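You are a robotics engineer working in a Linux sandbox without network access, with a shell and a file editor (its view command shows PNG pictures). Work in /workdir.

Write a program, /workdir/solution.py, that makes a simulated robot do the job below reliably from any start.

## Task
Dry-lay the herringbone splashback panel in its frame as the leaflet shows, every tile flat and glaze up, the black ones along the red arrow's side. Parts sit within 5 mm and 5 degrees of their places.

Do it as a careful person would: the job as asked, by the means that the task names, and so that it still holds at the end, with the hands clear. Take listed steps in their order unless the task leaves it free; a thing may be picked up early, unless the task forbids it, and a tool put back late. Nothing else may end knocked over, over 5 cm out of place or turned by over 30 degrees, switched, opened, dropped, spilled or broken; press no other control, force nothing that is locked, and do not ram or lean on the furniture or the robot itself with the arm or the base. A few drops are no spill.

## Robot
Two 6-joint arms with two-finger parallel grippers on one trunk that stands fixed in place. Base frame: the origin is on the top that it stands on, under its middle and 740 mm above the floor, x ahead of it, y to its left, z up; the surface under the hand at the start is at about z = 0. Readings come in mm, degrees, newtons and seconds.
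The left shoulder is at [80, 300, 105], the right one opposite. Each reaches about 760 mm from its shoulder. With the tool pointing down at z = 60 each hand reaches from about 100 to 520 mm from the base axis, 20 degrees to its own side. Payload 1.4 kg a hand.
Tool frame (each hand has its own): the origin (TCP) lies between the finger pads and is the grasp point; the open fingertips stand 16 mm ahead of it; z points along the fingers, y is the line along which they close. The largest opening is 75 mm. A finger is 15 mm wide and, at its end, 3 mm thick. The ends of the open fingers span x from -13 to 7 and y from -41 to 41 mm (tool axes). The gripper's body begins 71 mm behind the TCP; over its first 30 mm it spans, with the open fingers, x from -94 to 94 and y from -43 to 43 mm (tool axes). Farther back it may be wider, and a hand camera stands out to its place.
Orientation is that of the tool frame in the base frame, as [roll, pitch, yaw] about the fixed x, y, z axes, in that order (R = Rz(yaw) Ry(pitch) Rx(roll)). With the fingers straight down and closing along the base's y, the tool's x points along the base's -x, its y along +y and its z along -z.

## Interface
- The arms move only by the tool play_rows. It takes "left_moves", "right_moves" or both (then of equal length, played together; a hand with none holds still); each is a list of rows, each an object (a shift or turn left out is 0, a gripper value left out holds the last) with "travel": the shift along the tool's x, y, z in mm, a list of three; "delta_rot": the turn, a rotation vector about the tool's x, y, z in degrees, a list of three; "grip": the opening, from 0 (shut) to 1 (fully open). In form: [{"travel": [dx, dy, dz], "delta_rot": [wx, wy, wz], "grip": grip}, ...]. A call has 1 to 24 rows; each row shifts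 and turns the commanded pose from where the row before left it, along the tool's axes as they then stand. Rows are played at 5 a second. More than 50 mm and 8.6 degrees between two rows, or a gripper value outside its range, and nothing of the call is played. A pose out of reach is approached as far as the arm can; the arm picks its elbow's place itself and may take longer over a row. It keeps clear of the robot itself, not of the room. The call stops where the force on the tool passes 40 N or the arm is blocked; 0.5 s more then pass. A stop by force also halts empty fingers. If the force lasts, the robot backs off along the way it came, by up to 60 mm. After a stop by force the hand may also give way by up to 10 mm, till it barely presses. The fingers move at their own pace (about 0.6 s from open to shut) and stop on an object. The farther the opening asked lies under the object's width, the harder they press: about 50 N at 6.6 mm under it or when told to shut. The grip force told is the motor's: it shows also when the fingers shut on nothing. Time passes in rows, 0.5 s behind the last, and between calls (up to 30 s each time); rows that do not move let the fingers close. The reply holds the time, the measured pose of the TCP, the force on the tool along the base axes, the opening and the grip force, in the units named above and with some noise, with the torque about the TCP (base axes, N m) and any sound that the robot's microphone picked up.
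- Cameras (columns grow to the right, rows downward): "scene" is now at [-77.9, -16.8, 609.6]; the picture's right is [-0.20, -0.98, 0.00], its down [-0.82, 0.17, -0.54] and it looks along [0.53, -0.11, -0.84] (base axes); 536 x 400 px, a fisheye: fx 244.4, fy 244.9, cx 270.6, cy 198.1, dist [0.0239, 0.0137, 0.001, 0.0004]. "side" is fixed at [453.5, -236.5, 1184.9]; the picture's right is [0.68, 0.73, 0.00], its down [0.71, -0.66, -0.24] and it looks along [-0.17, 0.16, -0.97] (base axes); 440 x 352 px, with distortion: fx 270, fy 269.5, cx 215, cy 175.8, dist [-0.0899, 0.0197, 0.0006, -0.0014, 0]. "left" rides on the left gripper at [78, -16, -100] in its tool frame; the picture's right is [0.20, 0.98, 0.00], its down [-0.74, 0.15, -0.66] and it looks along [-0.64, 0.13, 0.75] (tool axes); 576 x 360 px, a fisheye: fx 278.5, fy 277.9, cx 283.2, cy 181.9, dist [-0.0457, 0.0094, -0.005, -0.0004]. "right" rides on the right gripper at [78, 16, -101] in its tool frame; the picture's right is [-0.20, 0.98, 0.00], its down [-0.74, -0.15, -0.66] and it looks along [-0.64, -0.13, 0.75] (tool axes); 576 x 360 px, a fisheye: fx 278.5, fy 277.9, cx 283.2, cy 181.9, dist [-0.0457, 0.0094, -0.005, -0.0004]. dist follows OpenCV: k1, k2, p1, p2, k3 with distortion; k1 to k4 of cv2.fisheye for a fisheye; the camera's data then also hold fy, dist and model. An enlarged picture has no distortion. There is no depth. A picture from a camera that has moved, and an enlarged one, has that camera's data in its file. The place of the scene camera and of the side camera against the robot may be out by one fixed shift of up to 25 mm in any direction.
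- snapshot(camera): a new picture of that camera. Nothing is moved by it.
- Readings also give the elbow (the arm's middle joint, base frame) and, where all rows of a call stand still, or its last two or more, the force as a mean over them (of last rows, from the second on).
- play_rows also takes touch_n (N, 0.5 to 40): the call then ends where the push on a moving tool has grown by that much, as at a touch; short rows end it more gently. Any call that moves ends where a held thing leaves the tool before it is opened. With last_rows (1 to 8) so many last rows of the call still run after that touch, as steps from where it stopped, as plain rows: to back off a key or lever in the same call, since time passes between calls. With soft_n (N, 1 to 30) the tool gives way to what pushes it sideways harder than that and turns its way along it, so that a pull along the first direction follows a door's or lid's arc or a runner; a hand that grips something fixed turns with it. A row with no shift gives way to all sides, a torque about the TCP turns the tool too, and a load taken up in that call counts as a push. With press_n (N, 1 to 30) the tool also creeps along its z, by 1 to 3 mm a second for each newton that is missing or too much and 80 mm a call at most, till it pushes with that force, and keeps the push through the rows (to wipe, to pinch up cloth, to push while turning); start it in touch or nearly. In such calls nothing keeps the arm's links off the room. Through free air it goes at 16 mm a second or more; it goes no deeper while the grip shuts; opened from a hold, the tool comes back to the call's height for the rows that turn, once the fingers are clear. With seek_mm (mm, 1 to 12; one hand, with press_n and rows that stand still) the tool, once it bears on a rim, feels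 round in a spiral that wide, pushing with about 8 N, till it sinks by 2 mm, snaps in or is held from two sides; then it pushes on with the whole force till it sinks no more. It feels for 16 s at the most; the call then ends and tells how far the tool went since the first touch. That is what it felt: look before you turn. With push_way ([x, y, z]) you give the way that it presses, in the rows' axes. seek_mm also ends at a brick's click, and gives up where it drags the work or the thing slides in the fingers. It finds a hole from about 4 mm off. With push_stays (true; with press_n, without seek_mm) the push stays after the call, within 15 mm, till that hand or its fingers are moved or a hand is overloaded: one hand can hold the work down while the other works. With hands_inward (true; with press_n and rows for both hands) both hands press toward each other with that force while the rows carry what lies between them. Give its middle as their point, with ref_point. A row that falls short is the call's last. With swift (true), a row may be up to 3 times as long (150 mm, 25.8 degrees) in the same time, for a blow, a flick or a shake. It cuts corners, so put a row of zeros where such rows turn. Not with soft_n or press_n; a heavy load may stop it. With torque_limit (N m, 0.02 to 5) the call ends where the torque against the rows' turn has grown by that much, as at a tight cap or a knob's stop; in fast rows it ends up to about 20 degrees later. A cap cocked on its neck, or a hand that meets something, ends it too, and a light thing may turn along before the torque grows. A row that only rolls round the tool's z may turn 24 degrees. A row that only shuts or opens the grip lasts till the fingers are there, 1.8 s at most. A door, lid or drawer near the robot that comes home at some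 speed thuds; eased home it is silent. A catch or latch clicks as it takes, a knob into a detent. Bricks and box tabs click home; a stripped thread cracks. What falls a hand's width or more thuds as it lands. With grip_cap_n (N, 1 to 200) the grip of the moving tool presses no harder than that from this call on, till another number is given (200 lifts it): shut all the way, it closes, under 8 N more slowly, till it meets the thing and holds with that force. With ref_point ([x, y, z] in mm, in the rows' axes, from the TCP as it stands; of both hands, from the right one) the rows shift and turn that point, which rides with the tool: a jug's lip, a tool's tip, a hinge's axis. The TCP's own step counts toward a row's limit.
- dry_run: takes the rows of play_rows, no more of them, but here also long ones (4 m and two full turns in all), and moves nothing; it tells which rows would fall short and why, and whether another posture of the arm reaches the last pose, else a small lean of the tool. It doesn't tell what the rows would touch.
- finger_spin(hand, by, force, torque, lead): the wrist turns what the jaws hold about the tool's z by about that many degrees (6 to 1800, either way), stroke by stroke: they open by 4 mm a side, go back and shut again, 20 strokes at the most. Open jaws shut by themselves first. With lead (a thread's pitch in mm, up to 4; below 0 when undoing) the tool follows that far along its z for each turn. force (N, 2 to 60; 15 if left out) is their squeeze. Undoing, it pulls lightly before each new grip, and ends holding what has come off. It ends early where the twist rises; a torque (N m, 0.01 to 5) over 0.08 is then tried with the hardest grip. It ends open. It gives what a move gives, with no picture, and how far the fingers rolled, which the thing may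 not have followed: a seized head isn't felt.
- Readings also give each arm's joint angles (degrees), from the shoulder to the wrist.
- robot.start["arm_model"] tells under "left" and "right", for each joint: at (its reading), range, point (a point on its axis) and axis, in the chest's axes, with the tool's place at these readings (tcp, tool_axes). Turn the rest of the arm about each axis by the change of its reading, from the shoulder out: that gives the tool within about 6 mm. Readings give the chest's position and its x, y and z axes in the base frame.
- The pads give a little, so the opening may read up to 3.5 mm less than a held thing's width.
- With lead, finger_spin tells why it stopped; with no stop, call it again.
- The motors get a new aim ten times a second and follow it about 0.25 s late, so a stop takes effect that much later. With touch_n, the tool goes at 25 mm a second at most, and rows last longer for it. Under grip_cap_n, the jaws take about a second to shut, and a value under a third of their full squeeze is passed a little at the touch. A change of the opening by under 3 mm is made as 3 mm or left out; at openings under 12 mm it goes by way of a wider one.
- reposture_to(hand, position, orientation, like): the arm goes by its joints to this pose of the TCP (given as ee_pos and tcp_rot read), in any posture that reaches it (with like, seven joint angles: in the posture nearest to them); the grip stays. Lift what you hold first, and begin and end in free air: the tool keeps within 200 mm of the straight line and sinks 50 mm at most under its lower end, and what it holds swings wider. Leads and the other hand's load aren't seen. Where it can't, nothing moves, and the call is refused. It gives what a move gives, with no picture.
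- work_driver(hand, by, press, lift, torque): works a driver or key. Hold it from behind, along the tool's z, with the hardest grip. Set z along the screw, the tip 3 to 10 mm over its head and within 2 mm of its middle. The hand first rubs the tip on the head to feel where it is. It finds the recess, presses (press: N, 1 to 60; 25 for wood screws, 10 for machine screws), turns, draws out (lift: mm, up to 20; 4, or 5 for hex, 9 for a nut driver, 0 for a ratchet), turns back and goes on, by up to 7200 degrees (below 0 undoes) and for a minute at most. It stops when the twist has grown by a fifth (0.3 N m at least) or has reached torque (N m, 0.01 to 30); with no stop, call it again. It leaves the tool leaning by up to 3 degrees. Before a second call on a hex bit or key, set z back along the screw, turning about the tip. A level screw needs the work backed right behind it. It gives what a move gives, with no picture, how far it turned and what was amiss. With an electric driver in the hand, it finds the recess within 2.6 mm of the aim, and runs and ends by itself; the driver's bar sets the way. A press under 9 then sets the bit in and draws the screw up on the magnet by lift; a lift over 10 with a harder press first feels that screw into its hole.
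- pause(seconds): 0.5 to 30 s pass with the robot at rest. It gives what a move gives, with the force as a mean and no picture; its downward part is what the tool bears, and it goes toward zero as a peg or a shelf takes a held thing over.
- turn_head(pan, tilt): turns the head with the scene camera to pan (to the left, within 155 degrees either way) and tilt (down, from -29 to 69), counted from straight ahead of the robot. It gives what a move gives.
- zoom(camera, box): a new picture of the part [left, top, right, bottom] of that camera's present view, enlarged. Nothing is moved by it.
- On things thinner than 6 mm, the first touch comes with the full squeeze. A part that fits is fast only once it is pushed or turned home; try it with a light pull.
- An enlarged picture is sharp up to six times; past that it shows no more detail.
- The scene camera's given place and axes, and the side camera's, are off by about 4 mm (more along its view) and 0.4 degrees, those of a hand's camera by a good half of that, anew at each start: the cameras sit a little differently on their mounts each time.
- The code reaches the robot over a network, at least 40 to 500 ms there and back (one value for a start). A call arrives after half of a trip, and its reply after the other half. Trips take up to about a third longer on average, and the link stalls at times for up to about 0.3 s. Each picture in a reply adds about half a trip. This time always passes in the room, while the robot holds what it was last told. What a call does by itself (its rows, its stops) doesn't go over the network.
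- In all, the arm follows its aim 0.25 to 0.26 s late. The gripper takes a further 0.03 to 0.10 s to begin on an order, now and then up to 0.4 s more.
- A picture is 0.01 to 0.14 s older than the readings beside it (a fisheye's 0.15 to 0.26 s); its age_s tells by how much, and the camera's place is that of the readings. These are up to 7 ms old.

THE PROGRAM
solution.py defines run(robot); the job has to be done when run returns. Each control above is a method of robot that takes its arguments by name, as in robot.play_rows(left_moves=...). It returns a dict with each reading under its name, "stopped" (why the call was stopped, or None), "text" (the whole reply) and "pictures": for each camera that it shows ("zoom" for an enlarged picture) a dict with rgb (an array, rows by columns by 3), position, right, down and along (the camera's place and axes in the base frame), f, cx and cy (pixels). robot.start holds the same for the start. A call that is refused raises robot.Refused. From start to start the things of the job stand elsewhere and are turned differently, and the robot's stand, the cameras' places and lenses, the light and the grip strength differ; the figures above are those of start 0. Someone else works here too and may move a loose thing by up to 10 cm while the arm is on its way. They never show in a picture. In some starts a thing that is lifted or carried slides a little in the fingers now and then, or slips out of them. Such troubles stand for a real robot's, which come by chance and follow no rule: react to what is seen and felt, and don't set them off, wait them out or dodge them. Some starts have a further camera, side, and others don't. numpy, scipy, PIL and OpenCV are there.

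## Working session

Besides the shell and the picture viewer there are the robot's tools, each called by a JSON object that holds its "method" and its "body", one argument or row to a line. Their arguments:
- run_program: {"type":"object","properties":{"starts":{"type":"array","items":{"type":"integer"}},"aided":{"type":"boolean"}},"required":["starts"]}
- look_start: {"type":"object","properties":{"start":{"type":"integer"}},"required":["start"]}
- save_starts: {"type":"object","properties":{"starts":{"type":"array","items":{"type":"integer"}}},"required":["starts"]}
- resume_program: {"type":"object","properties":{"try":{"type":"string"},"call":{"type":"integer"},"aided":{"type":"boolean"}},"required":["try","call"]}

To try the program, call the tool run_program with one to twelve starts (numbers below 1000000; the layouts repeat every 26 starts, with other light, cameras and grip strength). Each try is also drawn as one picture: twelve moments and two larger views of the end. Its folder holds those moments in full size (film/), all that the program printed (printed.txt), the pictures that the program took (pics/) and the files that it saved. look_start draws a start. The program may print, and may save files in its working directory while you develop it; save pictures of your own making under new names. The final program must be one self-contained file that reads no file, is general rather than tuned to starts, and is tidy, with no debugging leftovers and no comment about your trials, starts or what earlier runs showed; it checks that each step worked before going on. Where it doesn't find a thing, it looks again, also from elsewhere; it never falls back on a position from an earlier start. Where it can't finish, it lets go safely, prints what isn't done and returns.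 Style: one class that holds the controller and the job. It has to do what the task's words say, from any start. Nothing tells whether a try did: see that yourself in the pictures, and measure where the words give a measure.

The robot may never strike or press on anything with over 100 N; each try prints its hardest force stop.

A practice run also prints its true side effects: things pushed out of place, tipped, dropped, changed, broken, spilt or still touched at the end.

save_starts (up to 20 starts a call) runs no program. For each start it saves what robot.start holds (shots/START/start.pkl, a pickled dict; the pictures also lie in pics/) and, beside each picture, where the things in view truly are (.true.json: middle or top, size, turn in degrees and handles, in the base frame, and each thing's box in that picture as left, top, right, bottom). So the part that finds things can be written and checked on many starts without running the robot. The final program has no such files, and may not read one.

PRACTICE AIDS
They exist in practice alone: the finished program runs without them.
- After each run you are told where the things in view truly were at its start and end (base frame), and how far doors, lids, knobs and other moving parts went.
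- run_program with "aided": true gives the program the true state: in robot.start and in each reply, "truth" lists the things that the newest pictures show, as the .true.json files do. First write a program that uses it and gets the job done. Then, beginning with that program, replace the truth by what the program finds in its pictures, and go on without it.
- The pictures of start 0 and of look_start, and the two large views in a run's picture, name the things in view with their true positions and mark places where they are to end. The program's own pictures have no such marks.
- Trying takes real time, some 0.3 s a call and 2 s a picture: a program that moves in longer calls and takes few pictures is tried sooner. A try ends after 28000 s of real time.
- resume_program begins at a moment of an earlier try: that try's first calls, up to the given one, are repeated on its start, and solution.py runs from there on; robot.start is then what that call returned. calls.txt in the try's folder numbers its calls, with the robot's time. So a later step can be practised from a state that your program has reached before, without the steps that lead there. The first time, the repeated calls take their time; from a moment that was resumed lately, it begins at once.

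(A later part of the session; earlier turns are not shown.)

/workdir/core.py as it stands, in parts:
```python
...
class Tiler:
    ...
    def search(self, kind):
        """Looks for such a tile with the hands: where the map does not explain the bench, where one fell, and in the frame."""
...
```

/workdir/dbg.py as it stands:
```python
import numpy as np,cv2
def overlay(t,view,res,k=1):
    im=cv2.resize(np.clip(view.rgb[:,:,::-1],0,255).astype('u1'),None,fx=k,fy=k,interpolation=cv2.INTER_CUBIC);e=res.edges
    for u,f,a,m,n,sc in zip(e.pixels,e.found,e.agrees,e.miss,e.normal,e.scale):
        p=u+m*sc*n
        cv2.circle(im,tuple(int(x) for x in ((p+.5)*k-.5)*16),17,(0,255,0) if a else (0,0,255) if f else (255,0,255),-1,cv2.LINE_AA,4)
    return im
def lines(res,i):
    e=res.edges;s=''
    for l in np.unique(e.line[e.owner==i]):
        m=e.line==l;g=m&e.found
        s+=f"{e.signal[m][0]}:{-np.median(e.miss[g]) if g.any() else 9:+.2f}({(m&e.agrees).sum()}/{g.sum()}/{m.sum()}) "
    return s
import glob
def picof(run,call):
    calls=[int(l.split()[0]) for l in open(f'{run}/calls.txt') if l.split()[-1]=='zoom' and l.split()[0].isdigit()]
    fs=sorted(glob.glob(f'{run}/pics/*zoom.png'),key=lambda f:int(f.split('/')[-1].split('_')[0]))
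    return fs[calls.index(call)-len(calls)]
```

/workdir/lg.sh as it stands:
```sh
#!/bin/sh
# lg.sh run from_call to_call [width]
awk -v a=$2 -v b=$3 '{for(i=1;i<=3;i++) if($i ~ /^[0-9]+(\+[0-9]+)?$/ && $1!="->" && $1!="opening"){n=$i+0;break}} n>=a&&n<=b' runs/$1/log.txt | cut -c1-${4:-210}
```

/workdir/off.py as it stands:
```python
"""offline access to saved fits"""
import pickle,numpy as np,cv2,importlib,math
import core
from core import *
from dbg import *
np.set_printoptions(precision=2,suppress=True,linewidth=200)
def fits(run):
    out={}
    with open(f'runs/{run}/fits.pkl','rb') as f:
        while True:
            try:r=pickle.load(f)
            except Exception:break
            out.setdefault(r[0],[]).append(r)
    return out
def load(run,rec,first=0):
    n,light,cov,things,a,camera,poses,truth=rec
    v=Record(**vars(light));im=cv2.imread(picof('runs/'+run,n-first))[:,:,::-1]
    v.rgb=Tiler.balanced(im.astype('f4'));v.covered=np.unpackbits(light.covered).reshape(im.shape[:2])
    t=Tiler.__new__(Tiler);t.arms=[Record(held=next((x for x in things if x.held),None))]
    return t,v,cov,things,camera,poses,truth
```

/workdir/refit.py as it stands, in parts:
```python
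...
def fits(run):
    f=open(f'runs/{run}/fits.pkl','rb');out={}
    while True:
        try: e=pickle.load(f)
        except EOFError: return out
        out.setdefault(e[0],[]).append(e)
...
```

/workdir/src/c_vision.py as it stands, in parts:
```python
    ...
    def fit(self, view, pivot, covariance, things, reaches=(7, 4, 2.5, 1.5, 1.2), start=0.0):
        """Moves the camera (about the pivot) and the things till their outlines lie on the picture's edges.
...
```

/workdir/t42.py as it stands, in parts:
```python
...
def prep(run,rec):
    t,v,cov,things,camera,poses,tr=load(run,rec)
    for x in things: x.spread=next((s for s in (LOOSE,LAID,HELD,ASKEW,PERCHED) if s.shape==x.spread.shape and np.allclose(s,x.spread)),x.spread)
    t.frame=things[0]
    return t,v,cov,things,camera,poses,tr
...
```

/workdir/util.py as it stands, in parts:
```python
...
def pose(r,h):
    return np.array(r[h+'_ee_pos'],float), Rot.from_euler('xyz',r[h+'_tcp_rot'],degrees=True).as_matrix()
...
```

```bash
cd /workdir && ./lg.sh 034_start36 135 262 200 | grep -v "^ *sup\|fallen_in\|-> None" | sed 's/ sd\[[^]]*\]//; s/ d\[[^]]*\]//; s/ moved\[[^]]*\]//' | grep -v "settle.*ok=1" | cut -c1-150 | head -70
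```

```text
  look 136 r tr=1 n=202/221 foc=0.75 (435.1,-340.8,29.4|90.3 t0.4) est-true [14.2 13.2  0.4] 0.3
  look 141 r tr=1 n=140/155 foc=0.75 (438.7,-339.5,17.3|90.1) est-true [13.7 13.5  0.3] 0.1
  settle 142+4 ok=0 miss[-1.1 0.4 -7.0|0.2 0.3 0.1] lead[-2.   2.6 -6. ]
  look 148 r tr=1 n=196/224 foc=0.87 (435.8,-338.1,29.5|89.8 t0.8) est-true [13.9 13.9  0.4] 0.8
  look 150 r tr=1 n=193/220 foc=0.55 (433.6,-340.3,28.4|90.4 t0.6) est-true [13.6 12.8  0.4] 0.4
  look 156 r tr=1 n=139/153 foc=0.87 (439.2,-339.4,16.9|89.8) est-true [14.2 13.6  0.9] 0.8
  settle 156+4 ok=0 miss[-1.1 0.7 -7.3|0.2 0.4 -0.1] lead[-3.1  1.7 -6. ]
  look 162 r tr=1 n=201/229 foc=0.87 (434.9,-337.7,29.5|90.2 t1.4) est-true [14.1 13.3  0.4] 0.2
  look 165 r tr=1 n=203/224 foc=0.87 (433.7,-341.0,28.6|90.4) est-true [13.7 13.   0.6] 0.4
  look 171 r tr=1 n=141/156 foc=0.75 (438.4,-340.2,17.9|89.5) est-true [13.4 13.7  0.9] 0.5
  settle 172+4 ok=0 miss[-0.8 0.3 -7.4|0.2 0.6 -0.2] lead[-1.4  1.9 -5.8]
TROUBLE 177 black tile (column 5, row 1) the black tile does not go into its place
=== 177 t=220 black tile (column 5, row 1)
put_down 179 right (516.0,-376.0,0.0|90.0)
  look 181 r tr=1 n=173/181 foc=0.97 (508.0,-371.3,42.5|90.3) est-true [14.  13.7  1.5] 0.3
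  settle 182+3 ok=0 miss[-0.3 -0.3 -2.2|0.2 0.3 0.1] lead[-1.6 -2.  -6. ]
  opening 35.0 -> 35.5 
  look 188 r tr=1 n=157/160 foc=1.00 (517.0,-374.6,0.0|89.8) est-true [15.  14.4  0. ] 0.8
find_lost 190 right
  look 192 r tr=1 n=519/530
  look 194 r tr=1 n=317/338
  look 196 r tr=1 n=288/335
  look 198 r tr=1 n=367/381
  look 200 r tr=1 n=352/408
  -> (499.8,-366.3,12.7|88.3 t42.2)
  inspect 200 right black(499.8,-366.3,12.7|88.3 t42.2)
    look 201 r tr=1 n=357/413 foc=0.75 (499.8,-366.3,12.7|87.4 t42.2) est-true [-7.6 23.2 10.6] -1.6
    look 203 r tr=1 n=266/294 foc=0.00 (499.8,-366.3,12.7|87.4 t42.2) est-true [-7.6 23.2 10.6] -1.6
  -> 2
-> bla(437.3,-235.4,9.4|-90.2) bla(499.8,-366.3,12.7|87.4 t42.2)
pick 203 right black(499.8,-366.3,12.7|87.4 t42.2) (499.8,-366.3,12.7|-92.6 t42.2) 10
  look 205 r tr=1 n=224/274 foc=0.00 (499.8,-366.3,12.7|-92.6 t42.2) est-true [-7.6 23.2 10.6] -1.6
TROUBLE 205 black tile (column 5, row 1) the black tile is not where it was
=== 205 t=262 black tile (column 5, row 1)
find_lost 205 right
  look 207 r tr=1 n=288/291
  look 209 r tr=1 n=281/295
  look 211 r tr=1 n=335/336
  look 213 r tr=1 n=334/372
  -> (506.7,-370.9,11.8|-87.4 t46.3)
  inspect 213 right black(506.7,-370.9,11.8|-87.4 t46.3)
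    look 214 r tr=1 n=338/372 foc=0.93 (506.7,-371.2,11.8|-87.5 t46.3) est-true [-0.9 16.5  9.3] 3.5
    look 216 r tr=1 n=231/257 foc=0.52 (509.6,-373.2,14.2|-89.1 t46.3) est-true [ 1.9 14.4 11.7] 1.9
  -> 2
-> bla(437.1,-235.4,9.4|-90.3) bla(509.6,-373.2,14.2|-89.1 t46.3)
pick 216 right black(509.6,-373.2,14.2|-89.1 t46.3) (509.6,-373.2,14.2|90.9 t46.3) -10
  look 219 r tr=1 n=134/151 foc=0.59 (511.3,-375.7,14.9|89.9 t46.2) est-true [ 3.7 11.9 12.5] 0.9
  look 223 r tr=1 n=119/140 foc=0.25 (511.3,-375.7,14.9|89.9 t46.2) est-true [ 3.7 11.9 12.5] 0.9
  opening 0.0 -> 0.0 
  opening 33.0 -> 33.0 
TROUBLE 225 black tile (column 5, row 1) the fingers did not close on the black tile
=== 225 t=295 black tile (column 5, row 1)
find_lost 227 right
  look 230 r tr=1 n=272/274
  look 232 r tr=1 n=271/281
  look 234 r tr=1 n=313/315
  look 236 r tr=1 n=339/366
  look 238 r tr=1 n=311/325
-> whi(141.3,-739.1,0.0|123.5) bla(437.4,-233.9,9.4|-90.1)
pick 238 right black(517.1,-374.9,-0.0|89.3) (517.1,-374.9,-0.0|-90.7) 10
  look 240 r tr=1 n=238/240 foc=1.00 (516.7,-375.0,-0.0|-89.8) est-true [14.7 14.  -0. ] 1.2
  look 245 r tr=1 n=188/198 foc=0.93 (517.3,-375.1,-0.0|-89.9) est-true [15.3 13.9 -0. ] 1.1
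  opening 0.0 -> 20.6 
  look 248 r tr=1 n=174/179 foc=1.00 (514.2,-374.7,9.8|-90.3 t0.8) est-true [14.3 14.3 -0.2] 0.7
lay 250 right black tile (column 5, row 1) (438.7,-339.5,9.4|-90.0)
  look 252 r tr=1 n=267/278 foc=1.00 (435.7,-343.1,41.0|-90.1 t0.6) est-true [14.7 15.   1. ] -0.1
  look 259 r tr=1 n=225/247 foc=0.75 (439.5,-339.2,16.9|-89.8) est-true [14.5 14.8  0.9] 0.2
  opening 30.0 -> 30.4 
  inspect 262 right black(439.2,-337.6,9.4|-89.7)
```

```bash
cd /workdir && ./lg.sh 034_start27 560 622 200 | grep -v "^ *sup\|fallen_in\|-> None" | sed 's/ sd\[[^]]*\]//; s/ d\[[^]]*\]//; s/ moved\[[^]]*\]//' | grep -v "settle.*ok=1" | cut -c1-170 | head -40; cat t25.py; python t25.py 034_start27 620
```

```text
  look 563 r tr=1 n=310/346 foc=1.00 (304.8,166.1,18.3|180.0 t0.4) est-true [-7.2 -4.9  2.3] -0.0
  opening 60.0 -> 60.6 
  inspect 567 right white(305.3,166.9,9.4|-179.9)
    look 568 r tr=1 n=430/456 foc=1.00 (304.6,167.1,9.8|-179.8 t0.7) est-true [-7.5 -3.9  0.8] 0.2 off[0.2 1.7 0.4|0.0 -0
  -> 14
=== 568 t=670 blue tile (column 3, row 5)
nudge 568 white(200.9,269.3,9.4|0.7) (200.9,266.8,9.4|0.7)
  drag 568 left white(200.9,269.3,9.4|0.7) (0.0,0.0,28.0|-103.0) [-0.  -2.5  0. ] True
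    look 574 l tr=1 n=574/684 foc=1.00 (201.3,269.3,9.4|0.8) est-true [-6.7 -4.7  0.4] -0.2 off[0.9 0.0 -0.0|0.0 0.0 0.8
  inspect 582 left white(201.3,266.0,9.4|0.8)
    look 583 l tr=1 n=554/652 foc=1.00 (201.3,268.6,8.7|0.9) est-true [-6.7 -5.4 -0.3] -0.1 off[0.9 -0.6 -0.7|-0.2 -0.
  -> 14
=== 583 t=699 blue tile (column 3, row 5)
nudge 583 white(201.3,269.0,9.4|0.9) (201.3,266.5,9.4|0.9)
  drag 583 left white(201.3,269.0,9.4|0.9) (-0.0,-0.0,28.0|31.8) [-0.  -2.5  0. ] True
    look 586 l tr=1 n=619/694 foc=1.00 (201.0,268.8,9.4|0.8) est-true [-7.  -5.2  0.4] -0.2 off[0.6 -0.5 0.0|0.0 -0.0 0
  inspect 595 left white(201.0,266.3,9.4|0.8)
    look 596 l tr=1 n=560/632 foc=1.00 (200.8,268.4,9.8|0.7) est-true [-7.2 -5.6  0.8] -0.3 off[0.5 -0.8 0.4|0.3 0.1 0.7]
  -> 14
=== 596 t=718 blue tile (column 3, row 5)
pick 596 left blue(551.7,17.6,0.0|74.1) (551.7,17.6,0.0|-15.9) 30
TROUBLE 596 blue tile (column 3, row 5) no free way for the left arm
=== 596 t=718 blue tile (column 3, row 5)
pick 596 left blue(512.6,589.1,0.0|64.7) (512.6,589.1,0.0|-25.3) 38
  look 598 l tr=1 n=44/44 foc=1.00 (514.3,590.5,0.0|-25.1) est-true [-6.7 -4.5  0. ] -0.1
  look 605 l tr=1 n=41/41 foc=1.00 (514.1,591.2,0.0|-25.1) est-true [-6.9 -3.8  0. ] -0.1
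  opening 0.0 -> 50.5 
  look 611 l tr=0 n=28/29 foc=0.97 (512.4,591.3,13.5|-25.0 t0.4) est-true [-6.6 -3.7 -0.5] 0.0
put_down 613 left (396.0,512.0,0.0|30.0)
  look 615 l tr=1 n=88/97 foc=1.00 (391.2,510.6,37.9|29.7 t0.8) est-true [-7.8 -4.3 -0.2] 0.7
TROUBLE 615 blue tile (column 3, row 5) the spot for the tile is taken
=== 615 t=740 blue tile (column 3, row 5)
put_down 615 left (396.0,512.0,0.0|30.0)
  look 617 l tr=1 n=89/97 foc=1.00 (392.6,510.3,40.0|29.6 t0.6) est-true [-7.4 -4.7 -0. ] 0.6
TROUBLE 617 blue tile (column 3, row 5) the spot for the tile is taken
=== 617 t=743 blue tile (column 3, row 5)
put_down 617 left (396.0,512.0,0.0|30.0)
  look 619 l tr=1 n=85/97 foc=1.00 (392.7,510.3,40.0|29.6 t0.5) est-true [-7.2 -4.6 -0. ] 0.6
TROUBLE 619 blue tile (column 3, row 5) the spot for the tile is taken
=== 619 t=745 blue tile (column 3, row 5)
from t18 import *
from replay import draw
run,n=sys.argv[1],int(sys.argv[2]);t=state(run,n)
draw(t);im=cv2.imread('pics/z.png');cv2.imwrite('pics/map.png',im)
```

View /workdir/pics/z.png

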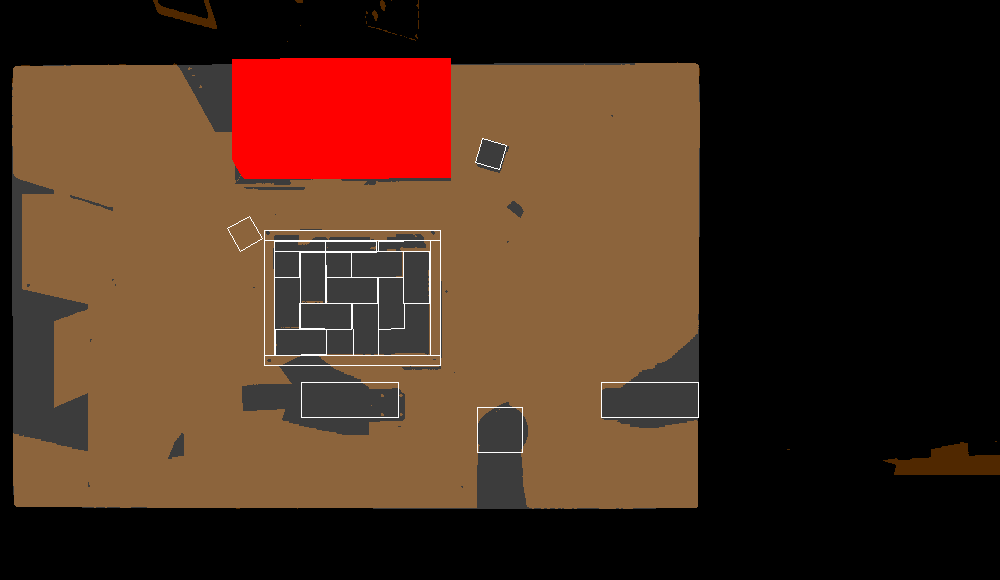

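```bash
cd /workdir && cat > t45.py <<'E'
from t42 import *
run,n=sys.argv[1],int(sys.argv[2]);F=fits(run);print(len(F[n]))
t,v,cov,things,camera,poses,tr=prep(run,F[n][0])
print('prior',np.sqrt(np.diag(cov))*[1,1,1,57,57,57])
r=t.fit(v,v.tool,cov,things);print(r.change*[1,1,1,57,57,57],[(x.kind,int(p),int(a),(q[:2,3]-x.pose[:2,3]).round(1)) for x,p,a,q in zip(things,r.points,r.agreeing,r.poses)])
i=int(np.argmax(r.points));r1=t.fit(v,v.tool,cov,[things[0],things[i]] if i else things[:1]);print(r1.change*[1,1,1,57,57,57],r1.agreeing,r1.points)
im=np.ascontiguousarray(np.clip(v.rgb[:,:,::-1],0,255).astype('u1'));e=r.edges
for u,f,a in zip(e.pixels,e.found,e.agrees): cv2.circle(im,tuple(int(x) for x in u*16),17,(0,255,0) if a else (0,0,255) if f else (255,0,255),-1,cv2.LINE_AA,4)
cv2.imwrite('pics/z.png',im)
E
python t45.py 034_start15 249; python t45.py 034_start15 253;  grep -n "^24[7-9] \|^25[0-4] " runs/034_start15/moves.txt | cut -c1-220
```

```text
1
prior [2.44 2.21 1.79 0.91 0.94 0.91]
[ 3.03  0.05  7.85 -0.8  -1.6  -0.07] [('frame', 0, 0, array([0., 0.])), ('white', 12, 12, array([-0.3, -0.8])), ('blue', 44, 44, array([-1.7,  0. ])), ('black', 0, 0, array([0., 0.]))]
[ 2.9  -0.26  7.94 -0.89 -1.52 -0.1 ] [ 0. 44.] [ 0 44]
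2
prior [2.42 2.46 1.31 0.78 0.8  0.97]
[-0.05  0.37 -0.22  0.11 -0.07 -0.05] [('frame', 0, 0, array([0., 0.])), ('white', 0, 0, array([0., 0.])), ('blue', 38, 19, array([ 0.2, -1.4])), ('black', 0, 0, array([0., 0.]))]
[-0.05  0.37 -0.22  0.11 -0.07 -0.05] [ 0. 19.] [ 0 38]
178:248 r 16 [-211.  -271.1   55.7] [  0.5 -17.9  12.9] pos [533.4, -492.0, 63.4] [179.6, 16.3, 164.5] q [-22.3, 56.3, 0.0, 34.8, 72.7, 87.7, -6.5] F [8.2, -2.2, 3.8] w 63.7
179:250 r 3 [ 5.8 -3.7 34.4] [-0.5  1.3 -0.2] pos [536.8, -495.7, 30.1] [179.0, 15.0, 164.8] q [-22.6, 58.9, 0.0, 37.5, 68.8, 87.1, -7.2] F [-3.0, 1.7, -0.3] w 63.7
180:251 r 2 [-0.1 -2.2  4.1] [-0.  -0.4  0.1] pos [538.1, -497.6, 24.0] [179.0, 15.5, 164.7] q [-22.8, 58.6, 0.0, 39.6, 66.6, 86.9, -7.3] F [-9.5, 4.2, -1.6] w 63.7
181:252 r 3 [ 2.9 -0.7  8.3] [-0.   0.1  0. ] pos [537.2, -498.6, 15.2] [179.0, 15.5, 164.7] q [-22.9, 58.1, 0.0, 42.4, 64.3, 87.0, -7.3] F [-12.3, 5.8, -1.7] w 63.7
182:254 r 1 [0. 0. 0.] [0. 0. 0.] pos [537.8, -498.3, 16.6] [179.1, 15.7, 164.8] q [-22.8, 57.8, 0.0, 42.7, 64.0, 87.1, -7.4] F [2.6, 0.0, 0.2] w 50.4
```

```bash
cd /workdir && cat dbg.py | grep -n "def picof" -A8; sed -n '246,253p' runs/034_start15/calls.txt; cat > t46.py <<'E'
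from t42 import *
import json
run=sys.argv[1];F=fits(run);M={int(l.split()[0]):l for l in open(f'runs/{run}/moves.txt')}
from scipy.spatial.transform import Rotation as Ro
import re
for n in map(int,sys.argv[2:]):
    j=json.load(open(picof('runs/'+run,n)[:-3]+'json'));l=M[max(k for k in M if k<n)]
    pos,rot=[eval(x) for x in re.search(r'pos (\[.*?\]) (\[.*?\])',l).groups()];R=Ro.from_euler('xyz',rot,degrees=True).as_matrix()
    print(n,j.get('age_s'),np.array(j['position'])-(pos+R@[78,16 if l.split()[1]=='r' else -16,-100]),l[:70])
E
python t46.py 034_start15 242 247 249 253 256 260; python - <<'E'
import pickle,numpy as np
from core import *
for r in pickle.load(open('runs/034_start15/routes.pkl','rb')):
    if r[0]==247: print(np.array([p[:3,3] for p in r[6][-4:]]).round(), r[3][:3,3].round())
E
```

```text
15:def picof(run,call):
16-    calls=[int(l.split()[0]) for l in open(f'{run}/calls.txt') if l.split()[-1]=='zoom' and l.split()[0].isdigit()]
17-    fs=sorted(glob.glob(f'{run}/pics/*zoom.png'),key=lambda f:int(f.split('/')[-1].split('_')[0]))
18-    return fs[calls.index(call)-len(calls)]
246 307.5 s play_rows
247 307.7 s zoom
248 312.0 s play_rows
249 312.1 s zoom
250 313.7 s play_rows
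251 314.8 s play_rows
252 316.2 s play_rows
253 316.4 s zoom
242 0.2 [0.85 0.25 1.1 ] 241 r 1 [-0.9 -0.7  0.2] [-0.1 -0.3  0.1] pos [362.2, -176.7, 40.2] [-
247 0.225 [0.58 0.1  0.77] 246 r 4 [  0.6  -0.3 -26. ] [0. 0. 0.] pos [363.6, -174.3, 63.6] [-179
249 0.205 [0.43 0.14 0.51] 248 r 16 [-211.  -271.1   55.7] [  0.5 -17.9  12.9] pos [533.4, -492.0
253 0.229 [0.68 0.65 1.33] 252 r 3 [ 2.9 -0.7  8.3] [-0.   0.1  0. ] pos [537.2, -498.6, 15.2] [1
256 0.212 [0.87 0.79 1.12] 255 r 3 [ -4.3   0.3 -15.4] [0. 0. 0.] pos [536.1, -498.3, 28.7] [179.
260 0.208 [ 0.57 -0.03  0.63] 259 r 13 [189.3 238.7 -55.3] [ -2.2  -1.2 -12.6] pos [379.8, -230.9, 6
[[ 437. -463.   66.]
 [ 465. -475.   66.]
 [ 492. -487.   66.]
 [ 520. -499.   66.]] [ 351. -170.   63.]
```

```bash
cd /workdir && ls src && wc -l src/*.py && cat src/a*.py
```

```text
a_head.py
b_motion.py
c_vision.py
d_map.py
e_plan.py
f_job.py
   213 src/a_head.py
   250 src/b_motion.py
   345 src/c_vision.py
   358 src/d_map.py
   202 src/e_plan.py
   401 src/f_job.py
  1769 total
"""Dry-lays the herringbone splashback panel in its frame, tile by tile in the leaflet's order.

The scene camera maps the bench. Every pick and every placing is then guided by the hand's own camera,
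which fits the outlines of the tiles and of the frame and so also learns the arm's error.
Lengths are in mm. Poses are 4 x 4 matrices; a "change" is a shift and a rotation vector in the outer axes.
A step that fails raises RuntimeError, after which the bench is looked over again.
"""
import itertools
import math
from types import SimpleNamespace as Record

import cv2
import numpy as np
from scipy.linalg import block_diag
from scipy.optimize import linprog
from scipy.spatial.transform import Rotation

# Tiles: length, width and height. A tile's origin is the middle of its underside, its x runs along its length.
TILE = {'white': (103, 51, 12), 'green': (103, 51, 12), 'blue': (51, 51, 12), 'black': (103, 21, 16)}
# Their glaze: half length, half width, radius of its upper edge. It ends above a bare foot.
GLAZE = {'white': (50.6, 24.65, 0.6), 'green': (50.6, 24.65, 0.6), 'blue': (24.65, 24.65, 0.6), 'black': (50.3, 9.3, 4.5)}
FOOT_HEIGHT = 6.5

# The frame: its origin is on the bench under its middle, its x points to the red arrow.
OPENING = np.array([115.0, 156.0])
BATTEN, BOARD, BATTEN_TOP = 20.0, 9.4, 15.6
MODULE, PENCIL_ROW = 52.0, 22.0

# The leaflet's steps: kind, first column (from the left), first row (from the black row, which is -1), columns, rows.
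LEAFLET = [
    [('black', 0, -1, 2, 1), ('black', 2, -1, 2, 1), ('black', 4, -1, 2, 1)],
    [('blue', 0, 0, 1, 1), ('white', 0, 1, 1, 2), ('white', 1, 0, 1, 2), ('blue', 2, 0, 1, 1)],
    [('green', 3, 0, 2, 1), ('green', 2, 1, 2, 1), ('green', 1, 2, 2, 1), ('green', 0, 3, 2, 1)],
    [('white', 3, 2, 1, 2), ('white', 4, 1, 1, 2), ('white', 5, 0, 1, 2)],
    [('blue', 2, 3, 1, 1), ('blue', 5, 2, 1, 1), ('green', 4, 3, 2, 1)],
]

# The arm: swing, shoulder, elbow, wrist pitch, wrist tilt, roll.
SHOULDER_OUT, UPPER_ARM, FOREARM, WRIST_LINK = 20.0, 264.0, math.hypot(245, 60), 74.0
FOREARM_BEND = math.atan2(60, 245)
WRIST_IN_TOOL = np.array([-44.0, 0.0, -166.3])
JOINT_LOW = np.array([-140, -80, 27, -83, -80, -112])
JOINT_HIGH = np.array([140, 112, 170, 85, 80, 112])

# The hand, in tool axes; a finger's y counts from its pad.
FULL_OPENING = 75.0
TIP_AHEAD, TIP_HALF_LENGTH, TIP_THICKNESS = 16.0, 7.0, 3.6
TIP_CORNER = np.array([7.2, 1.8, 16.0])
FINGER_HULLS = [np.array([[x, y, z] for x, y, z in part], float) for part in (
    [(8, -.5, 16), (8, 3.5, 16), (-9, -.5, 16), (-9, 3.5, 16), (9, -.5, 0), (9, 7, 0), (-17, -.5, 0), (-17, 7, 0)],
    [(9, -.5, 0), (9, 7, 0), (-17, -.5, 0), (10, -.5, -52), (8, 28, -48), (-60, -.5, -52), (8, 28, -70), (-60, 28, -70)])]
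SHUT_FINGERS = np.vstack([np.linspace([x0, 3.5 * side, 16], [x1, 26 * side, -48], 33) for x0, x1 in ((8, 9), (-9, -52)) for side in (1, -1)])
BODY_HULL = np.array(list(itertools.product((3, -94), (-46, 46), (-68, -100))), float)
HAND_BALLS = np.array([[0, 38, 4, 10], [0, -38, 4, 10], [-25, 0, -20, 10], [0, 52, -58, 14], [0, -52, -58, 14],
                       [-52, 52, -58, 14], [-52, -52, -58, 14], [-75, 30, -86, 18], [-75, -30, -86, 18],
                       [78, 0, -100, 18], [-44, 0, -125, 34]], float)
MAST = (np.array([0.0, 0.0, 0.0]), np.array([-100.0, 0.0, 480.0]))

# What the robot itself keeps apart. Balls (x, y, z, radius) on a finger and on the hand; rods (two ends, radius) of its body.
GUARDED_FINGER = np.array([[-3, 0, 11, 5], [-36, 6, -27, 10], [3, 15, -45, 7], [-68, 3, -82, 27]], float)
GUARDED_HAND = np.array([[86, 18, -114, 8], [-46, 0, -154, 63]], float)
GUARDED_BASE = [([0, 0, 0], [0, 0, 100], 67), ([0, 69, 35], [0, -69, 35], 50)]
GUARDED_MAST = [([38, 0, 0], [-147, 0, 480], 29), ([-5, 0, 0], [-5, 0, 75], 49)]

# The corners of the bench's map, which has cells of 2 mm.
MAP_LOW, MAP_HIGH = np.array([-300, -1000]), np.array([860, 1000])

# By what a tile is above: how much a fall in brightness, as into a groove, counts toward its edge beside a fall in colour.
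GROOVED = {'wood': 0.0, 'air': 0.3, 'board': 0.6}
WOOD = np.array([165.0, 126.0, 86.0])
LEANS = (0, 10, -10, 20, -20, 30, -30, 38)
GRIP_DEPTH = {'white': 4.5, 'green': 4.5, 'blue': 4.5, 'black': 8.0}
HOVER = 42.0
STEPS_PER_PLACE = 16
UP = np.array([0.0, 0.0, 1.0])
CUBE = np.array(list(itertools.product((-1, 1), repeat=3)), float)


def make_pose(rotation, position=(0, 0, 0)):
    pose = np.eye(4)
    pose[:3, :3], pose[:3, 3] = rotation, position
    return pose


def shift(x, y, z=0.0):
    return make_pose(np.eye(3), (x, y, z))


def turn(axis, degrees):
    return make_pose(cv2.Rodrigues(np.eye(3)['xyz'.index(axis)] * math.radians(degrees))[0])


def flat(x, y, yaw, z=0.0):
    return shift(x, y, z) @ turn('z', yaw)


def inverse(pose):
    return make_pose(pose[:3, :3].T, -pose[:3, :3].T @ pose[:3, 3])


def transform(pose, points):
    return np.asarray(points, float) @ pose[:3, :3].T + pose[:3, 3]


def moved(pose, change):
    change = np.asarray(change, float)
    return make_pose(cv2.Rodrigues(change[3:])[0] @ pose[:3, :3], pose[:3, 3] + change[:3])


def change_between(start, end):
    return np.r_[end[:3, 3] - start[:3, 3], Rotation.from_matrix(end[:3, :3] @ start[:3, :3].T).as_rotvec()]


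def size_of(change):
    """How far a change moves the ends of a tile."""
    return math.hypot(np.linalg.norm(change[:3]), 45 * np.linalg.norm(change[3:]))


def yaw_of(pose):
    """The direction that is square to the pose's y, in degrees: a tile's length, or the way a hand faces."""
    return math.degrees(math.atan2(-pose[0, 1], pose[1, 1]))


def tilt_of(pose):
    return math.degrees(math.acos(min(1.0, pose[2, 2])))


def wrapped(degrees, period=360):
    return (degrees + period / 2) % period - period / 2


def spread(across, up, tilt, yaw):
    """Standard deviations of a change, from mm and degrees."""
    return np.array([across, across, up, *np.radians([tilt, tilt, yaw])])


def rectangle(pose, length, width, z=0.0):
    return transform(pose, np.array([[1, 1, 0], [-1, 1, 0], [-1, -1, 0], [1, -1, 0]]) * [length / 2, width / 2, 0] + z * UP)


def gap(one, other):
    """Room between two convex outlines seen from above; below zero where they overlap."""
    sides = np.vstack([np.roll(outline[:, :2], 1, 0) - outline[:, :2] for outline in (one, other)])
    normals = sides[:, ::-1] * [1, -1] / (np.linalg.norm(sides, axis=1, keepdims=True) + 1e-9)
    a, b = one[:, :2] @ normals.T, other[:, :2] @ normals.T
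    return max((a.min(0) - b.max(0)).max(), (b.min(0) - a.max(0)).max())


def room_between(balls, rods):
    """The least room between these balls (x, y, z, radius) and these rods (two ends, radius)."""
    starts, ends, radii = (np.array(column, float) for column in zip(*rods))
    offsets, spans = balls[:, None, :3] - starts, ends - starts
    along = np.clip((offsets * spans).sum(-1) / (spans ** 2).sum(-1), 0, 1)
    return (np.linalg.norm(offsets - along[..., None] * spans, axis=-1) - balls[:, 3:] - radii).min()


def among(thing, things):
    return any(thing is other for other in things)


def ramp(values, low, high):
    return np.clip((values - low) / (high - low), 0, 1)


# How well the pose of a thing is known before a look, along its own axes.
FIXED = spread(0.002, 0.002, 0.0005, 0.0005)
LOOSE = spread(4, 0.005, 0.005, 2)
LAID = spread(1.2, 0.005, 0.005, 0.8)
HELD = np.array([1.5, 0.7, 0.5, *np.radians([0.5, 0.6, 0.8])])
ASKEW = spread(4, 6, 8, 4)
PERCHED = spread(3, 1.5, 1.5, 2)
# The parts of an arm's error: six joint offsets, four sags, the base's shift, and what is left at the present pose.
ARM_DOUBT = np.diag(np.r_[np.radians([1, 1, 1, 2.5, 2.5, 2.5, 0.7, 0.7, 0.7, 0.7]), 14, 14, 1.5, spread(2, 1.5, 0.9, 0.9)] ** 2)


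class Tiler:
    """The controller of both arms and the job that it does."""

    def __init__(self, robot):
        self.robot = robot
        self.arms = [self.make_arm('left', 0), self.make_arm('right', 1)]
        self.take_readings(robot.start)
        for arm in self.arms:
            arm.command = arm.reading
            arm.mount = inverse(arm.reading) @ self.camera_pose(robot.start['pictures'][arm.name])
            arm.lens = arm.mount
        self.scene_pose = self.camera_pose(robot.start['pictures']['scene'])
        self.scene_correction = np.eye(4)
        self.frame = None
        self.bench = None
        self.park_swings = itertools.cycle((68, 105, 35))
        self.tiles = []
        self.fallen = []
        self.setbacks = []
        self.slots = [self.make_slot(*entry) for step in LEAFLET for entry in step]

    def make_arm(self, name, index):
        start = self.robot.start
        base = np.array(start['chest position'], float)
        base[:2] += start['arm_model'][name]['point'][0][:2]
        return Record(name=name, index=index, base=base, reading=None, command=None, width=None, held=None, hold=None, grasp=None,
                      lost=None, error=np.zeros(19), doubt=ARM_DOUBT.copy(), backdrop=0.0, calibrated=False)

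    @staticmethod
    def make_slot(kind, column, row, columns, rows):
        """A tile's place in the frame. The aim leaves a little room at the battens that are met last."""
        x = OPENING[0] - (PENCIL_ROW / 2 if row < 0 else PENCIL_ROW + MODULE * (row + rows / 2))
        y = OPENING[1] - MODULE * (column + columns / 2)
        yaw = 90 if columns > rows else 0
        spare = {(3, 2): 1.2, (4, 1): 0.6}.get((column, row), 0.0)
        return Record(kind=kind, place=flat(x, y, yaw, BOARD), tile=None, steps=0, widened=0, nudges=0,
                      name=f'{kind} tile (column {column + 1}, row {row + 2})',
                      aim=flat(x + 0.006 * (OPENING[0] - x) + 0.1, 0.994 * y - spare, yaw, BOARD))
```

```bash
cd /workdir && cat src/b*.py
```

```text
    # ---------------------------------------------------------------- kinematics

    @staticmethod
    def posture(arm, tool):
        """Joint angles and joint places for a tool pose, as near as the arm can stretch."""
        wrist = tool[:3, 3] + tool[:3, :3] @ WRIST_IN_TOOL
        swing = math.atan2(wrist[1] - arm.base[1], wrist[0] - arm.base[0])
        out, across = np.array([math.cos(swing), math.sin(swing), 0]), np.array([-math.sin(swing), math.cos(swing), 0])
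        pitch = math.atan2(out @ tool[:3, 2], tool[2, 2]) % (2 * math.pi)
        sideways = across @ tool[:3, :3]
        shoulder = arm.base + SHOULDER_OUT * out
        hinge = wrist - WRIST_LINK * (math.sin(pitch) * out + math.cos(pitch) * UP)
        ahead, above = (hinge - shoulder) @ out, hinge[2] - shoulder[2]
        bend = math.acos(max(-1, min(1, (ahead ** 2 + above ** 2 - UPPER_ARM ** 2 - FOREARM ** 2) / (2 * UPPER_ARM * FOREARM))))
        lift = math.atan2(ahead, above) - math.atan2(FOREARM * math.sin(bend), UPPER_ARM + FOREARM * math.cos(bend))
        elbow = shoulder + UPPER_ARM * (math.sin(lift) * out + math.cos(lift) * UP)
        angles = np.array([swing, lift, bend + FOREARM_BEND, pitch - lift - bend - FOREARM_BEND,
                           -math.asin(max(-1, min(1, sideways[2]))), math.atan2(sideways[0], sideways[1])])
        return Record(angles=angles, pitch=pitch, out=out, across=across, chain=np.array([shoulder, elbow, hinge, wrist]))

    def error_map(self, arm, tool):
        """The matrix that turns the parts of the arm's error into a change of the tool's pose."""
        posture = self.posture(arm, tool)
        shoulder, elbow, hinge, wrist = posture.chain
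        tilt_axis = math.cos(posture.pitch) * posture.out - math.sin(posture.pitch) * UP
        axes = np.array([UP, posture.across, posture.across, posture.across, tilt_axis, tool[:3, 2]])
        levers = tool[:3, 3] - np.array([arm.base, shoulder, elbow, hinge, wrist, wrist])
        joints = np.vstack([np.cross(axes, levers).T, axes.T])
        loads = [(wrist - shoulder) @ posture.out / 400, (wrist - elbow) @ posture.out / 250,
                 math.sin(posture.pitch), math.sin(posture.angles[4])]
        return np.hstack([joints, joints[:, 1:5] * loads, np.eye(6)[:, :3], np.eye(6)])

    def true_pose(self, arm):
        return moved(arm.reading, self.error_map(arm, arm.reading) @ arm.error)

    def reading_for(self, arm, tool):
        reading = tool
        for _ in range(3):
            reading = moved(tool, -self.error_map(arm, reading) @ arm.error)
        return reading

    def learn_error(self, arm, change, covariance):
        """Kalman update from a picture which moved the tool's estimate by this change."""
        to_pose = self.error_map(arm, arm.reading)
        before = to_pose @ arm.doubt @ to_pose.T
        gain = arm.doubt @ to_pose.T @ np.linalg.inv(before)
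        arm.error = arm.error + gain @ change
        arm.doubt = arm.doubt - gain @ (before - covariance) @ gain.T
        arm.doubt[13:, 13:] += np.diag(spread(0.5, 0.4, 0.25, 0.25) ** 2)

    def take_readings(self, reply):
        for arm in self.arms:
            reading = make_pose(Rotation.from_euler('xyz', reply[arm.name + '_tcp_rot'], degrees=True).as_matrix(),
                                reply[arm.name + '_ee_pos'])
            if arm.reading is not None:
                way = change_between(arm.reading, reading)
                kept = np.r_[np.ones(13), np.full(6, math.exp(-np.linalg.norm(way[:3]) / 250 - np.linalg.norm(way[3:]) / 1.2))]
                arm.error = arm.error * kept
                arm.doubt = arm.doubt * np.outer(kept, kept)
                arm.doubt[13:, 13:] += np.diag(spread(2, 1.5, 0.9, 0.9) ** 2) * (1 - kept[-1] ** 2)
            arm.reading, arm.width = reading, reply[arm.name + '_width']

    def room_to_body(self, arm, tool, chain, opening):
        """How near the arm and its load come to the limit that the robot keeps round its own body."""
        shoulder, elbow, hinge, _ = chain
        finger = GUARDED_FINGER + [0, opening / 2, 0, 0]
        hand = np.vstack([finger, finger * [1, -1, 1, 1], GUARDED_HAND * [1, -np.sign(arm.base[1]), 1, 1]])
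        if arm.held is not None:
            hand = np.vstack([hand, np.c_[rectangle(arm.hold, *TILE[arm.held.kind][:2]), [-8] * 4]])
        hand[:, :3] = transform(tool, hand[:, :3])
        own, other = ([(base * [1, 1, 0] + start, base * [1, 1, 0] + end, radius) for start, end, radius in GUARDED_BASE]
                      for base in (arm.base, self.arms[1 - arm.index].base))
        other.append((other[0][1], other[0][1] + UPPER_ARM * UP, 53))
        forearm = np.c_[np.linspace(hinge, elbow, 4), [42] * 4]
        return min(room_between(hand, own + [(shoulder, elbow, 53)]), room_between(np.vstack([hand, forearm]), other + GUARDED_MAST))

    def clearances(self, arm, tool, opening):
        """What a pose leaves to spare, in degrees or mm: at the joints' ends, the robot's body, the bench and the leaflet."""
        own, reading = shift(*-arm.error[10:13]) @ tool, self.reading_for(arm, tool)
        posture = self.posture(arm, own)
        for angles, slack in ((posture.angles, [3, 3, 0, 3, 3, 3]), (self.posture(arm, reading).angles, [0, 0, 9, 0, 0, 0])):
            yield (np.minimum(np.degrees(angles) - JOINT_LOW, JOINT_HIGH - np.degrees(angles)) + slack).min()
        yield self.room_to_body(arm, reading, posture.chain, opening)
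        hand, radii = HAND_BALLS[:, :3].copy(), HAND_BALLS[:, 3]
        hand[:7, 1] -= np.sign(hand[:7, 1]) * (FULL_OPENING - opening) / 2
        hand = transform(tool, hand)
        yield (hand[3:, 2] - radii[3:]).min() - 17
        if self.bench is not None:
            _, elbow, hinge, wrist = posture.chain + arm.error[10:13]
            load = np.zeros((0, 3)) if arm.held is None else self.footprint(arm.held, tool @ arm.hold)
            balls = np.vstack([hand, wrist, hinge, (hinge + elbow) / 2, elbow, load])
            under_leaning_leaflet = balls - 0.2 * balls[:, 2:] * self.frame.pose[:3, 0]
            yield (self.bench.to_leaflet[self.cells(under_leaning_leaflet)] - np.r_[radii, 38, 40, 35, 40, [5] * len(load)]).min() - 7
            if not self.bench.top[self.cells(tool[:3, 3])]:
                yield 270 - math.dist(own[:2, 3], arm.base[:2])

    def within_reach(self, arm, tool, margin=0.0, opening=FULL_OPENING):
        return all(clearance >= margin for clearance in self.clearances(arm, tool, opening))

    @staticmethod
    def cells(points):
        cells = (np.clip(points[..., :2], MAP_LOW, MAP_HIGH - 2) - MAP_LOW).astype(int) // 2
        return cells[..., 0], cells[..., 1]

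    @staticmethod
    def about_base(arm, swing, radius, z, facing=0.0, lean=0.0):
        """A tool pose in the arm's own terms; a positive lean points the fingers the way the hand faces."""
        return flat(*arm.base[:2], swing) @ flat(radius, 0, facing, z) @ turn('y', 180 - lean)

    def route(self, arm, start, goal, opening, leeway):
        """Poses that lead round the arm's base from start to goal, drawing in where needed, and with hardly less room than these two."""
        def terms(tool):
            x, y = tool[:2, 3] - arm.base[:2]
            swing = math.degrees(math.atan2(y, x))
            rest = change_between(turn('y', 180), turn('z', -yaw_of(tool)) @ tool)[3:]
            return np.r_[swing, math.hypot(x, y), tool[2, 3], wrapped(yaw_of(tool) - swing), np.degrees(rest)]

        def leg(a, b):
            way = np.abs(b - a)
            length = math.hypot(math.radians(way[0]) * max(a[1], b[1]), way[1], way[2])
            count = math.ceil(max(length / 32, (abs(b[0] - a[0] + b[3] - a[3]) + way[4:].sum()) / 7, way[3] / 10, way[0] / 7, 1))
            return [flat(*arm.base[:2], c[0]) @ flat(c[1], 0, c[3], c[2]) @ moved(turn('y', 180), np.r_[0, 0, 0, np.radians(c[4:])])
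                    for c in np.linspace(a, b, count + 1)[1:]]

        first, last = terms(start), terms(goal)
        choices = [[first, last]]
        for radius in (max(first[1], last[1]), min(first[1], last[1]), 400, 330, 260, 200):
            for upright in (False, True) if arm.held is None else (False,):
                stops = [np.r_[end[0], radius, end[2:4], end[4:] * (not upright)] for end in (first, last)]
                choices.append([first, *stops, last])
        best, most = None, -math.inf
        at_ends = min(*self.clearances(arm, start, opening), *self.clearances(arm, goal, opening))
        for stops in choices:
            poses = [pose for a, b in zip(stops, stops[1:]) if np.abs(a - b).max() > 0.01 for pose in leg(a, b)] or [goal]
            room = min(min(self.clearances(arm, pose, opening)) for pose in poses)
            if room > most:
                best, most = poses, room
            if room > min(at_ends - 2, 8):
                break
        if most < min(at_ends, 0) - leeway:
            raise RuntimeError(f'no free way for the {arm.name} arm')
        return best

    # ---------------------------------------------------------------- moving

    def play(self, arm, commands, opening=None):
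        """Sends the arm through these commanded poses; tells whether it got through them all."""
        for first in range(0, len(commands), 24):
            rows = []
            for command in commands[first:first + 24]:
                row = change_between(np.eye(4), inverse(arm.command) @ command)
                rows.append({'travel': row[:3].tolist(), 'delta_rot': np.degrees(row[3:]).tolist()})
                if opening is not None:
                    rows[-1]['grip'] = min(1.0, opening / FULL_OPENING)
                arm.command = command
            try:
                reply = self.robot.play_rows(**{arm.name + '_moves': rows})
            except self.robot.Refused as refusal:
                arm.command = arm.reading
                raise RuntimeError(f'a move was refused: {refusal}')
            self.take_readings(reply)
            through = not reply['stopped'] and not any('out of reach' in key for key in reply)
            if not through:
                arm.command = arm.reading
            if arm.held is not None and opening is None and arm.width < TILE[arm.held.kind][1] - 6:
                self.lose(arm, self.let_go(arm))
                self.fallen.append(self.stray(arm.lost.kind, arm.lost.pose))
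                raise RuntimeError('the tile slipped out of the fingers')
            if not through:
                return False
        return True

    def move_by(self, arm, change, step=15.0, opening=None):
        """A straight move of the command, in rows of about this length."""
        change = np.asarray(change, float)
        count = math.ceil(max(np.linalg.norm(change[:3]) / step, np.linalg.norm(change[3:]) / 0.08, 1))
        return self.play(arm, [moved(arm.command, change * (i + 1) / count) for i in range(count)], opening)

    def move_to(self, arm, goal, step=15.0, opening=None):
        """A straight move through free air."""
        done = self.move_by(arm, change_between(arm.command, self.reading_for(arm, goal)), step, opening)
        if size_of(change_between(arm.command, arm.reading)) > 7:
            arm.command = arm.reading
        return done

    def travel(self, arm, goal, opening=None, leeway=4):
        """A longer move through free air, with the other arm out of the way."""
        for _ in range(3):
            poses = self.route(arm, self.true_pose(arm), goal, arm.width if opening is None else opening, leeway)
            commands = [self.reading_for(arm, pose) for pose in poses]
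            lead = change_between(arm.command, commands[0])
            if np.linalg.norm(lead[:3]) > 45 or np.linalg.norm(lead[3:]) > 0.14:
                commands.insert(0, moved(arm.command, lead / 2))
            self.play(arm, commands + commands[-1:], opening)
            miss = size_of(change_between(self.true_pose(arm), goal))
            if miss > 7:
                arm.command = arm.reading
            if miss < 14:
                return
        raise RuntimeError(f'the {arm.name} arm did not get where it was sent')

    def settle(self, arm, goal, sideways, up, lead=8.0, tries=6):
        """Creeps up on a pose by the readings, to these tolerances. The command leads by so much at most, which limits the push."""
        for attempt in range(tries + 1):
            miss = change_between(self.true_pose(arm), goal)
            near = size_of(miss * [1, 1, 0, 1, 1, 1]) < sideways and abs(miss[2]) < up
            if near or attempt == tries:
                return near
            ahead = change_between(arm.reading, moved(arm.command, miss * (0.8 if attempt else 1.0)))
            if attempt:
                ahead = np.clip(ahead, -spread(lead, lead, 3, 3), spread(lead, lead, 3, 3))
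            if not self.move_by(arm, change_between(arm.command, moved(arm.reading, ahead)), 4) and attempt:
                return False

    def relax(self, arm):
        """Takes the push off the hand, so that it does not jump when it lets go."""
        lead = change_between(arm.reading, arm.command)[:3]
        excess = lead - np.clip(lead, [-2.5, -2.5, -5], [2.5, 2.5, 2])
        if np.abs(excess).max() > 1:
            self.move_by(arm, np.r_[-excess, 0, 0, 0])

    def set_opening(self, arm, opening):
        self.play(arm, [arm.command], opening)

    @staticmethod
    def raised(arm, tool, height):
        """The pose so far above; once clear of the tiles it also draws in, as the arm reaches less far higher up."""
        out = tool[:2, 3] - arm.base[:2]
        radius = np.linalg.norm(out)
        return shift(*(-out / radius * 0.4 * max(0.0, height - 22) * ramp(radius, 380, 460)), height) @ tool

    def rise(self, arm):
        """Up to the height at which the hand and its load pass over everything."""
        tool = self.true_pose(arm)
        missing = HOVER + TIP_AHEAD + 8 - tool[2, 3]
        if missing > 6:
            self.move_by(arm, [0, 0, min(missing, 20), 0, 0, 0], 7)
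            self.move_to(arm, self.raised(arm, tool, missing))

    def park(self, arm, swing=68.0):
        goal = self.about_base(arm, math.copysign(swing, arm.base[1]), 200, 110)
        if size_of(change_between(self.true_pose(arm), goal)) > 30:
            self.rise(arm)
            self.travel(arm, goal, leeway=math.inf)

    def let_go(self, arm):
        tile, arm.held = arm.held, None
        tile.pose = self.true_pose(arm) @ arm.hold
        return tile
```

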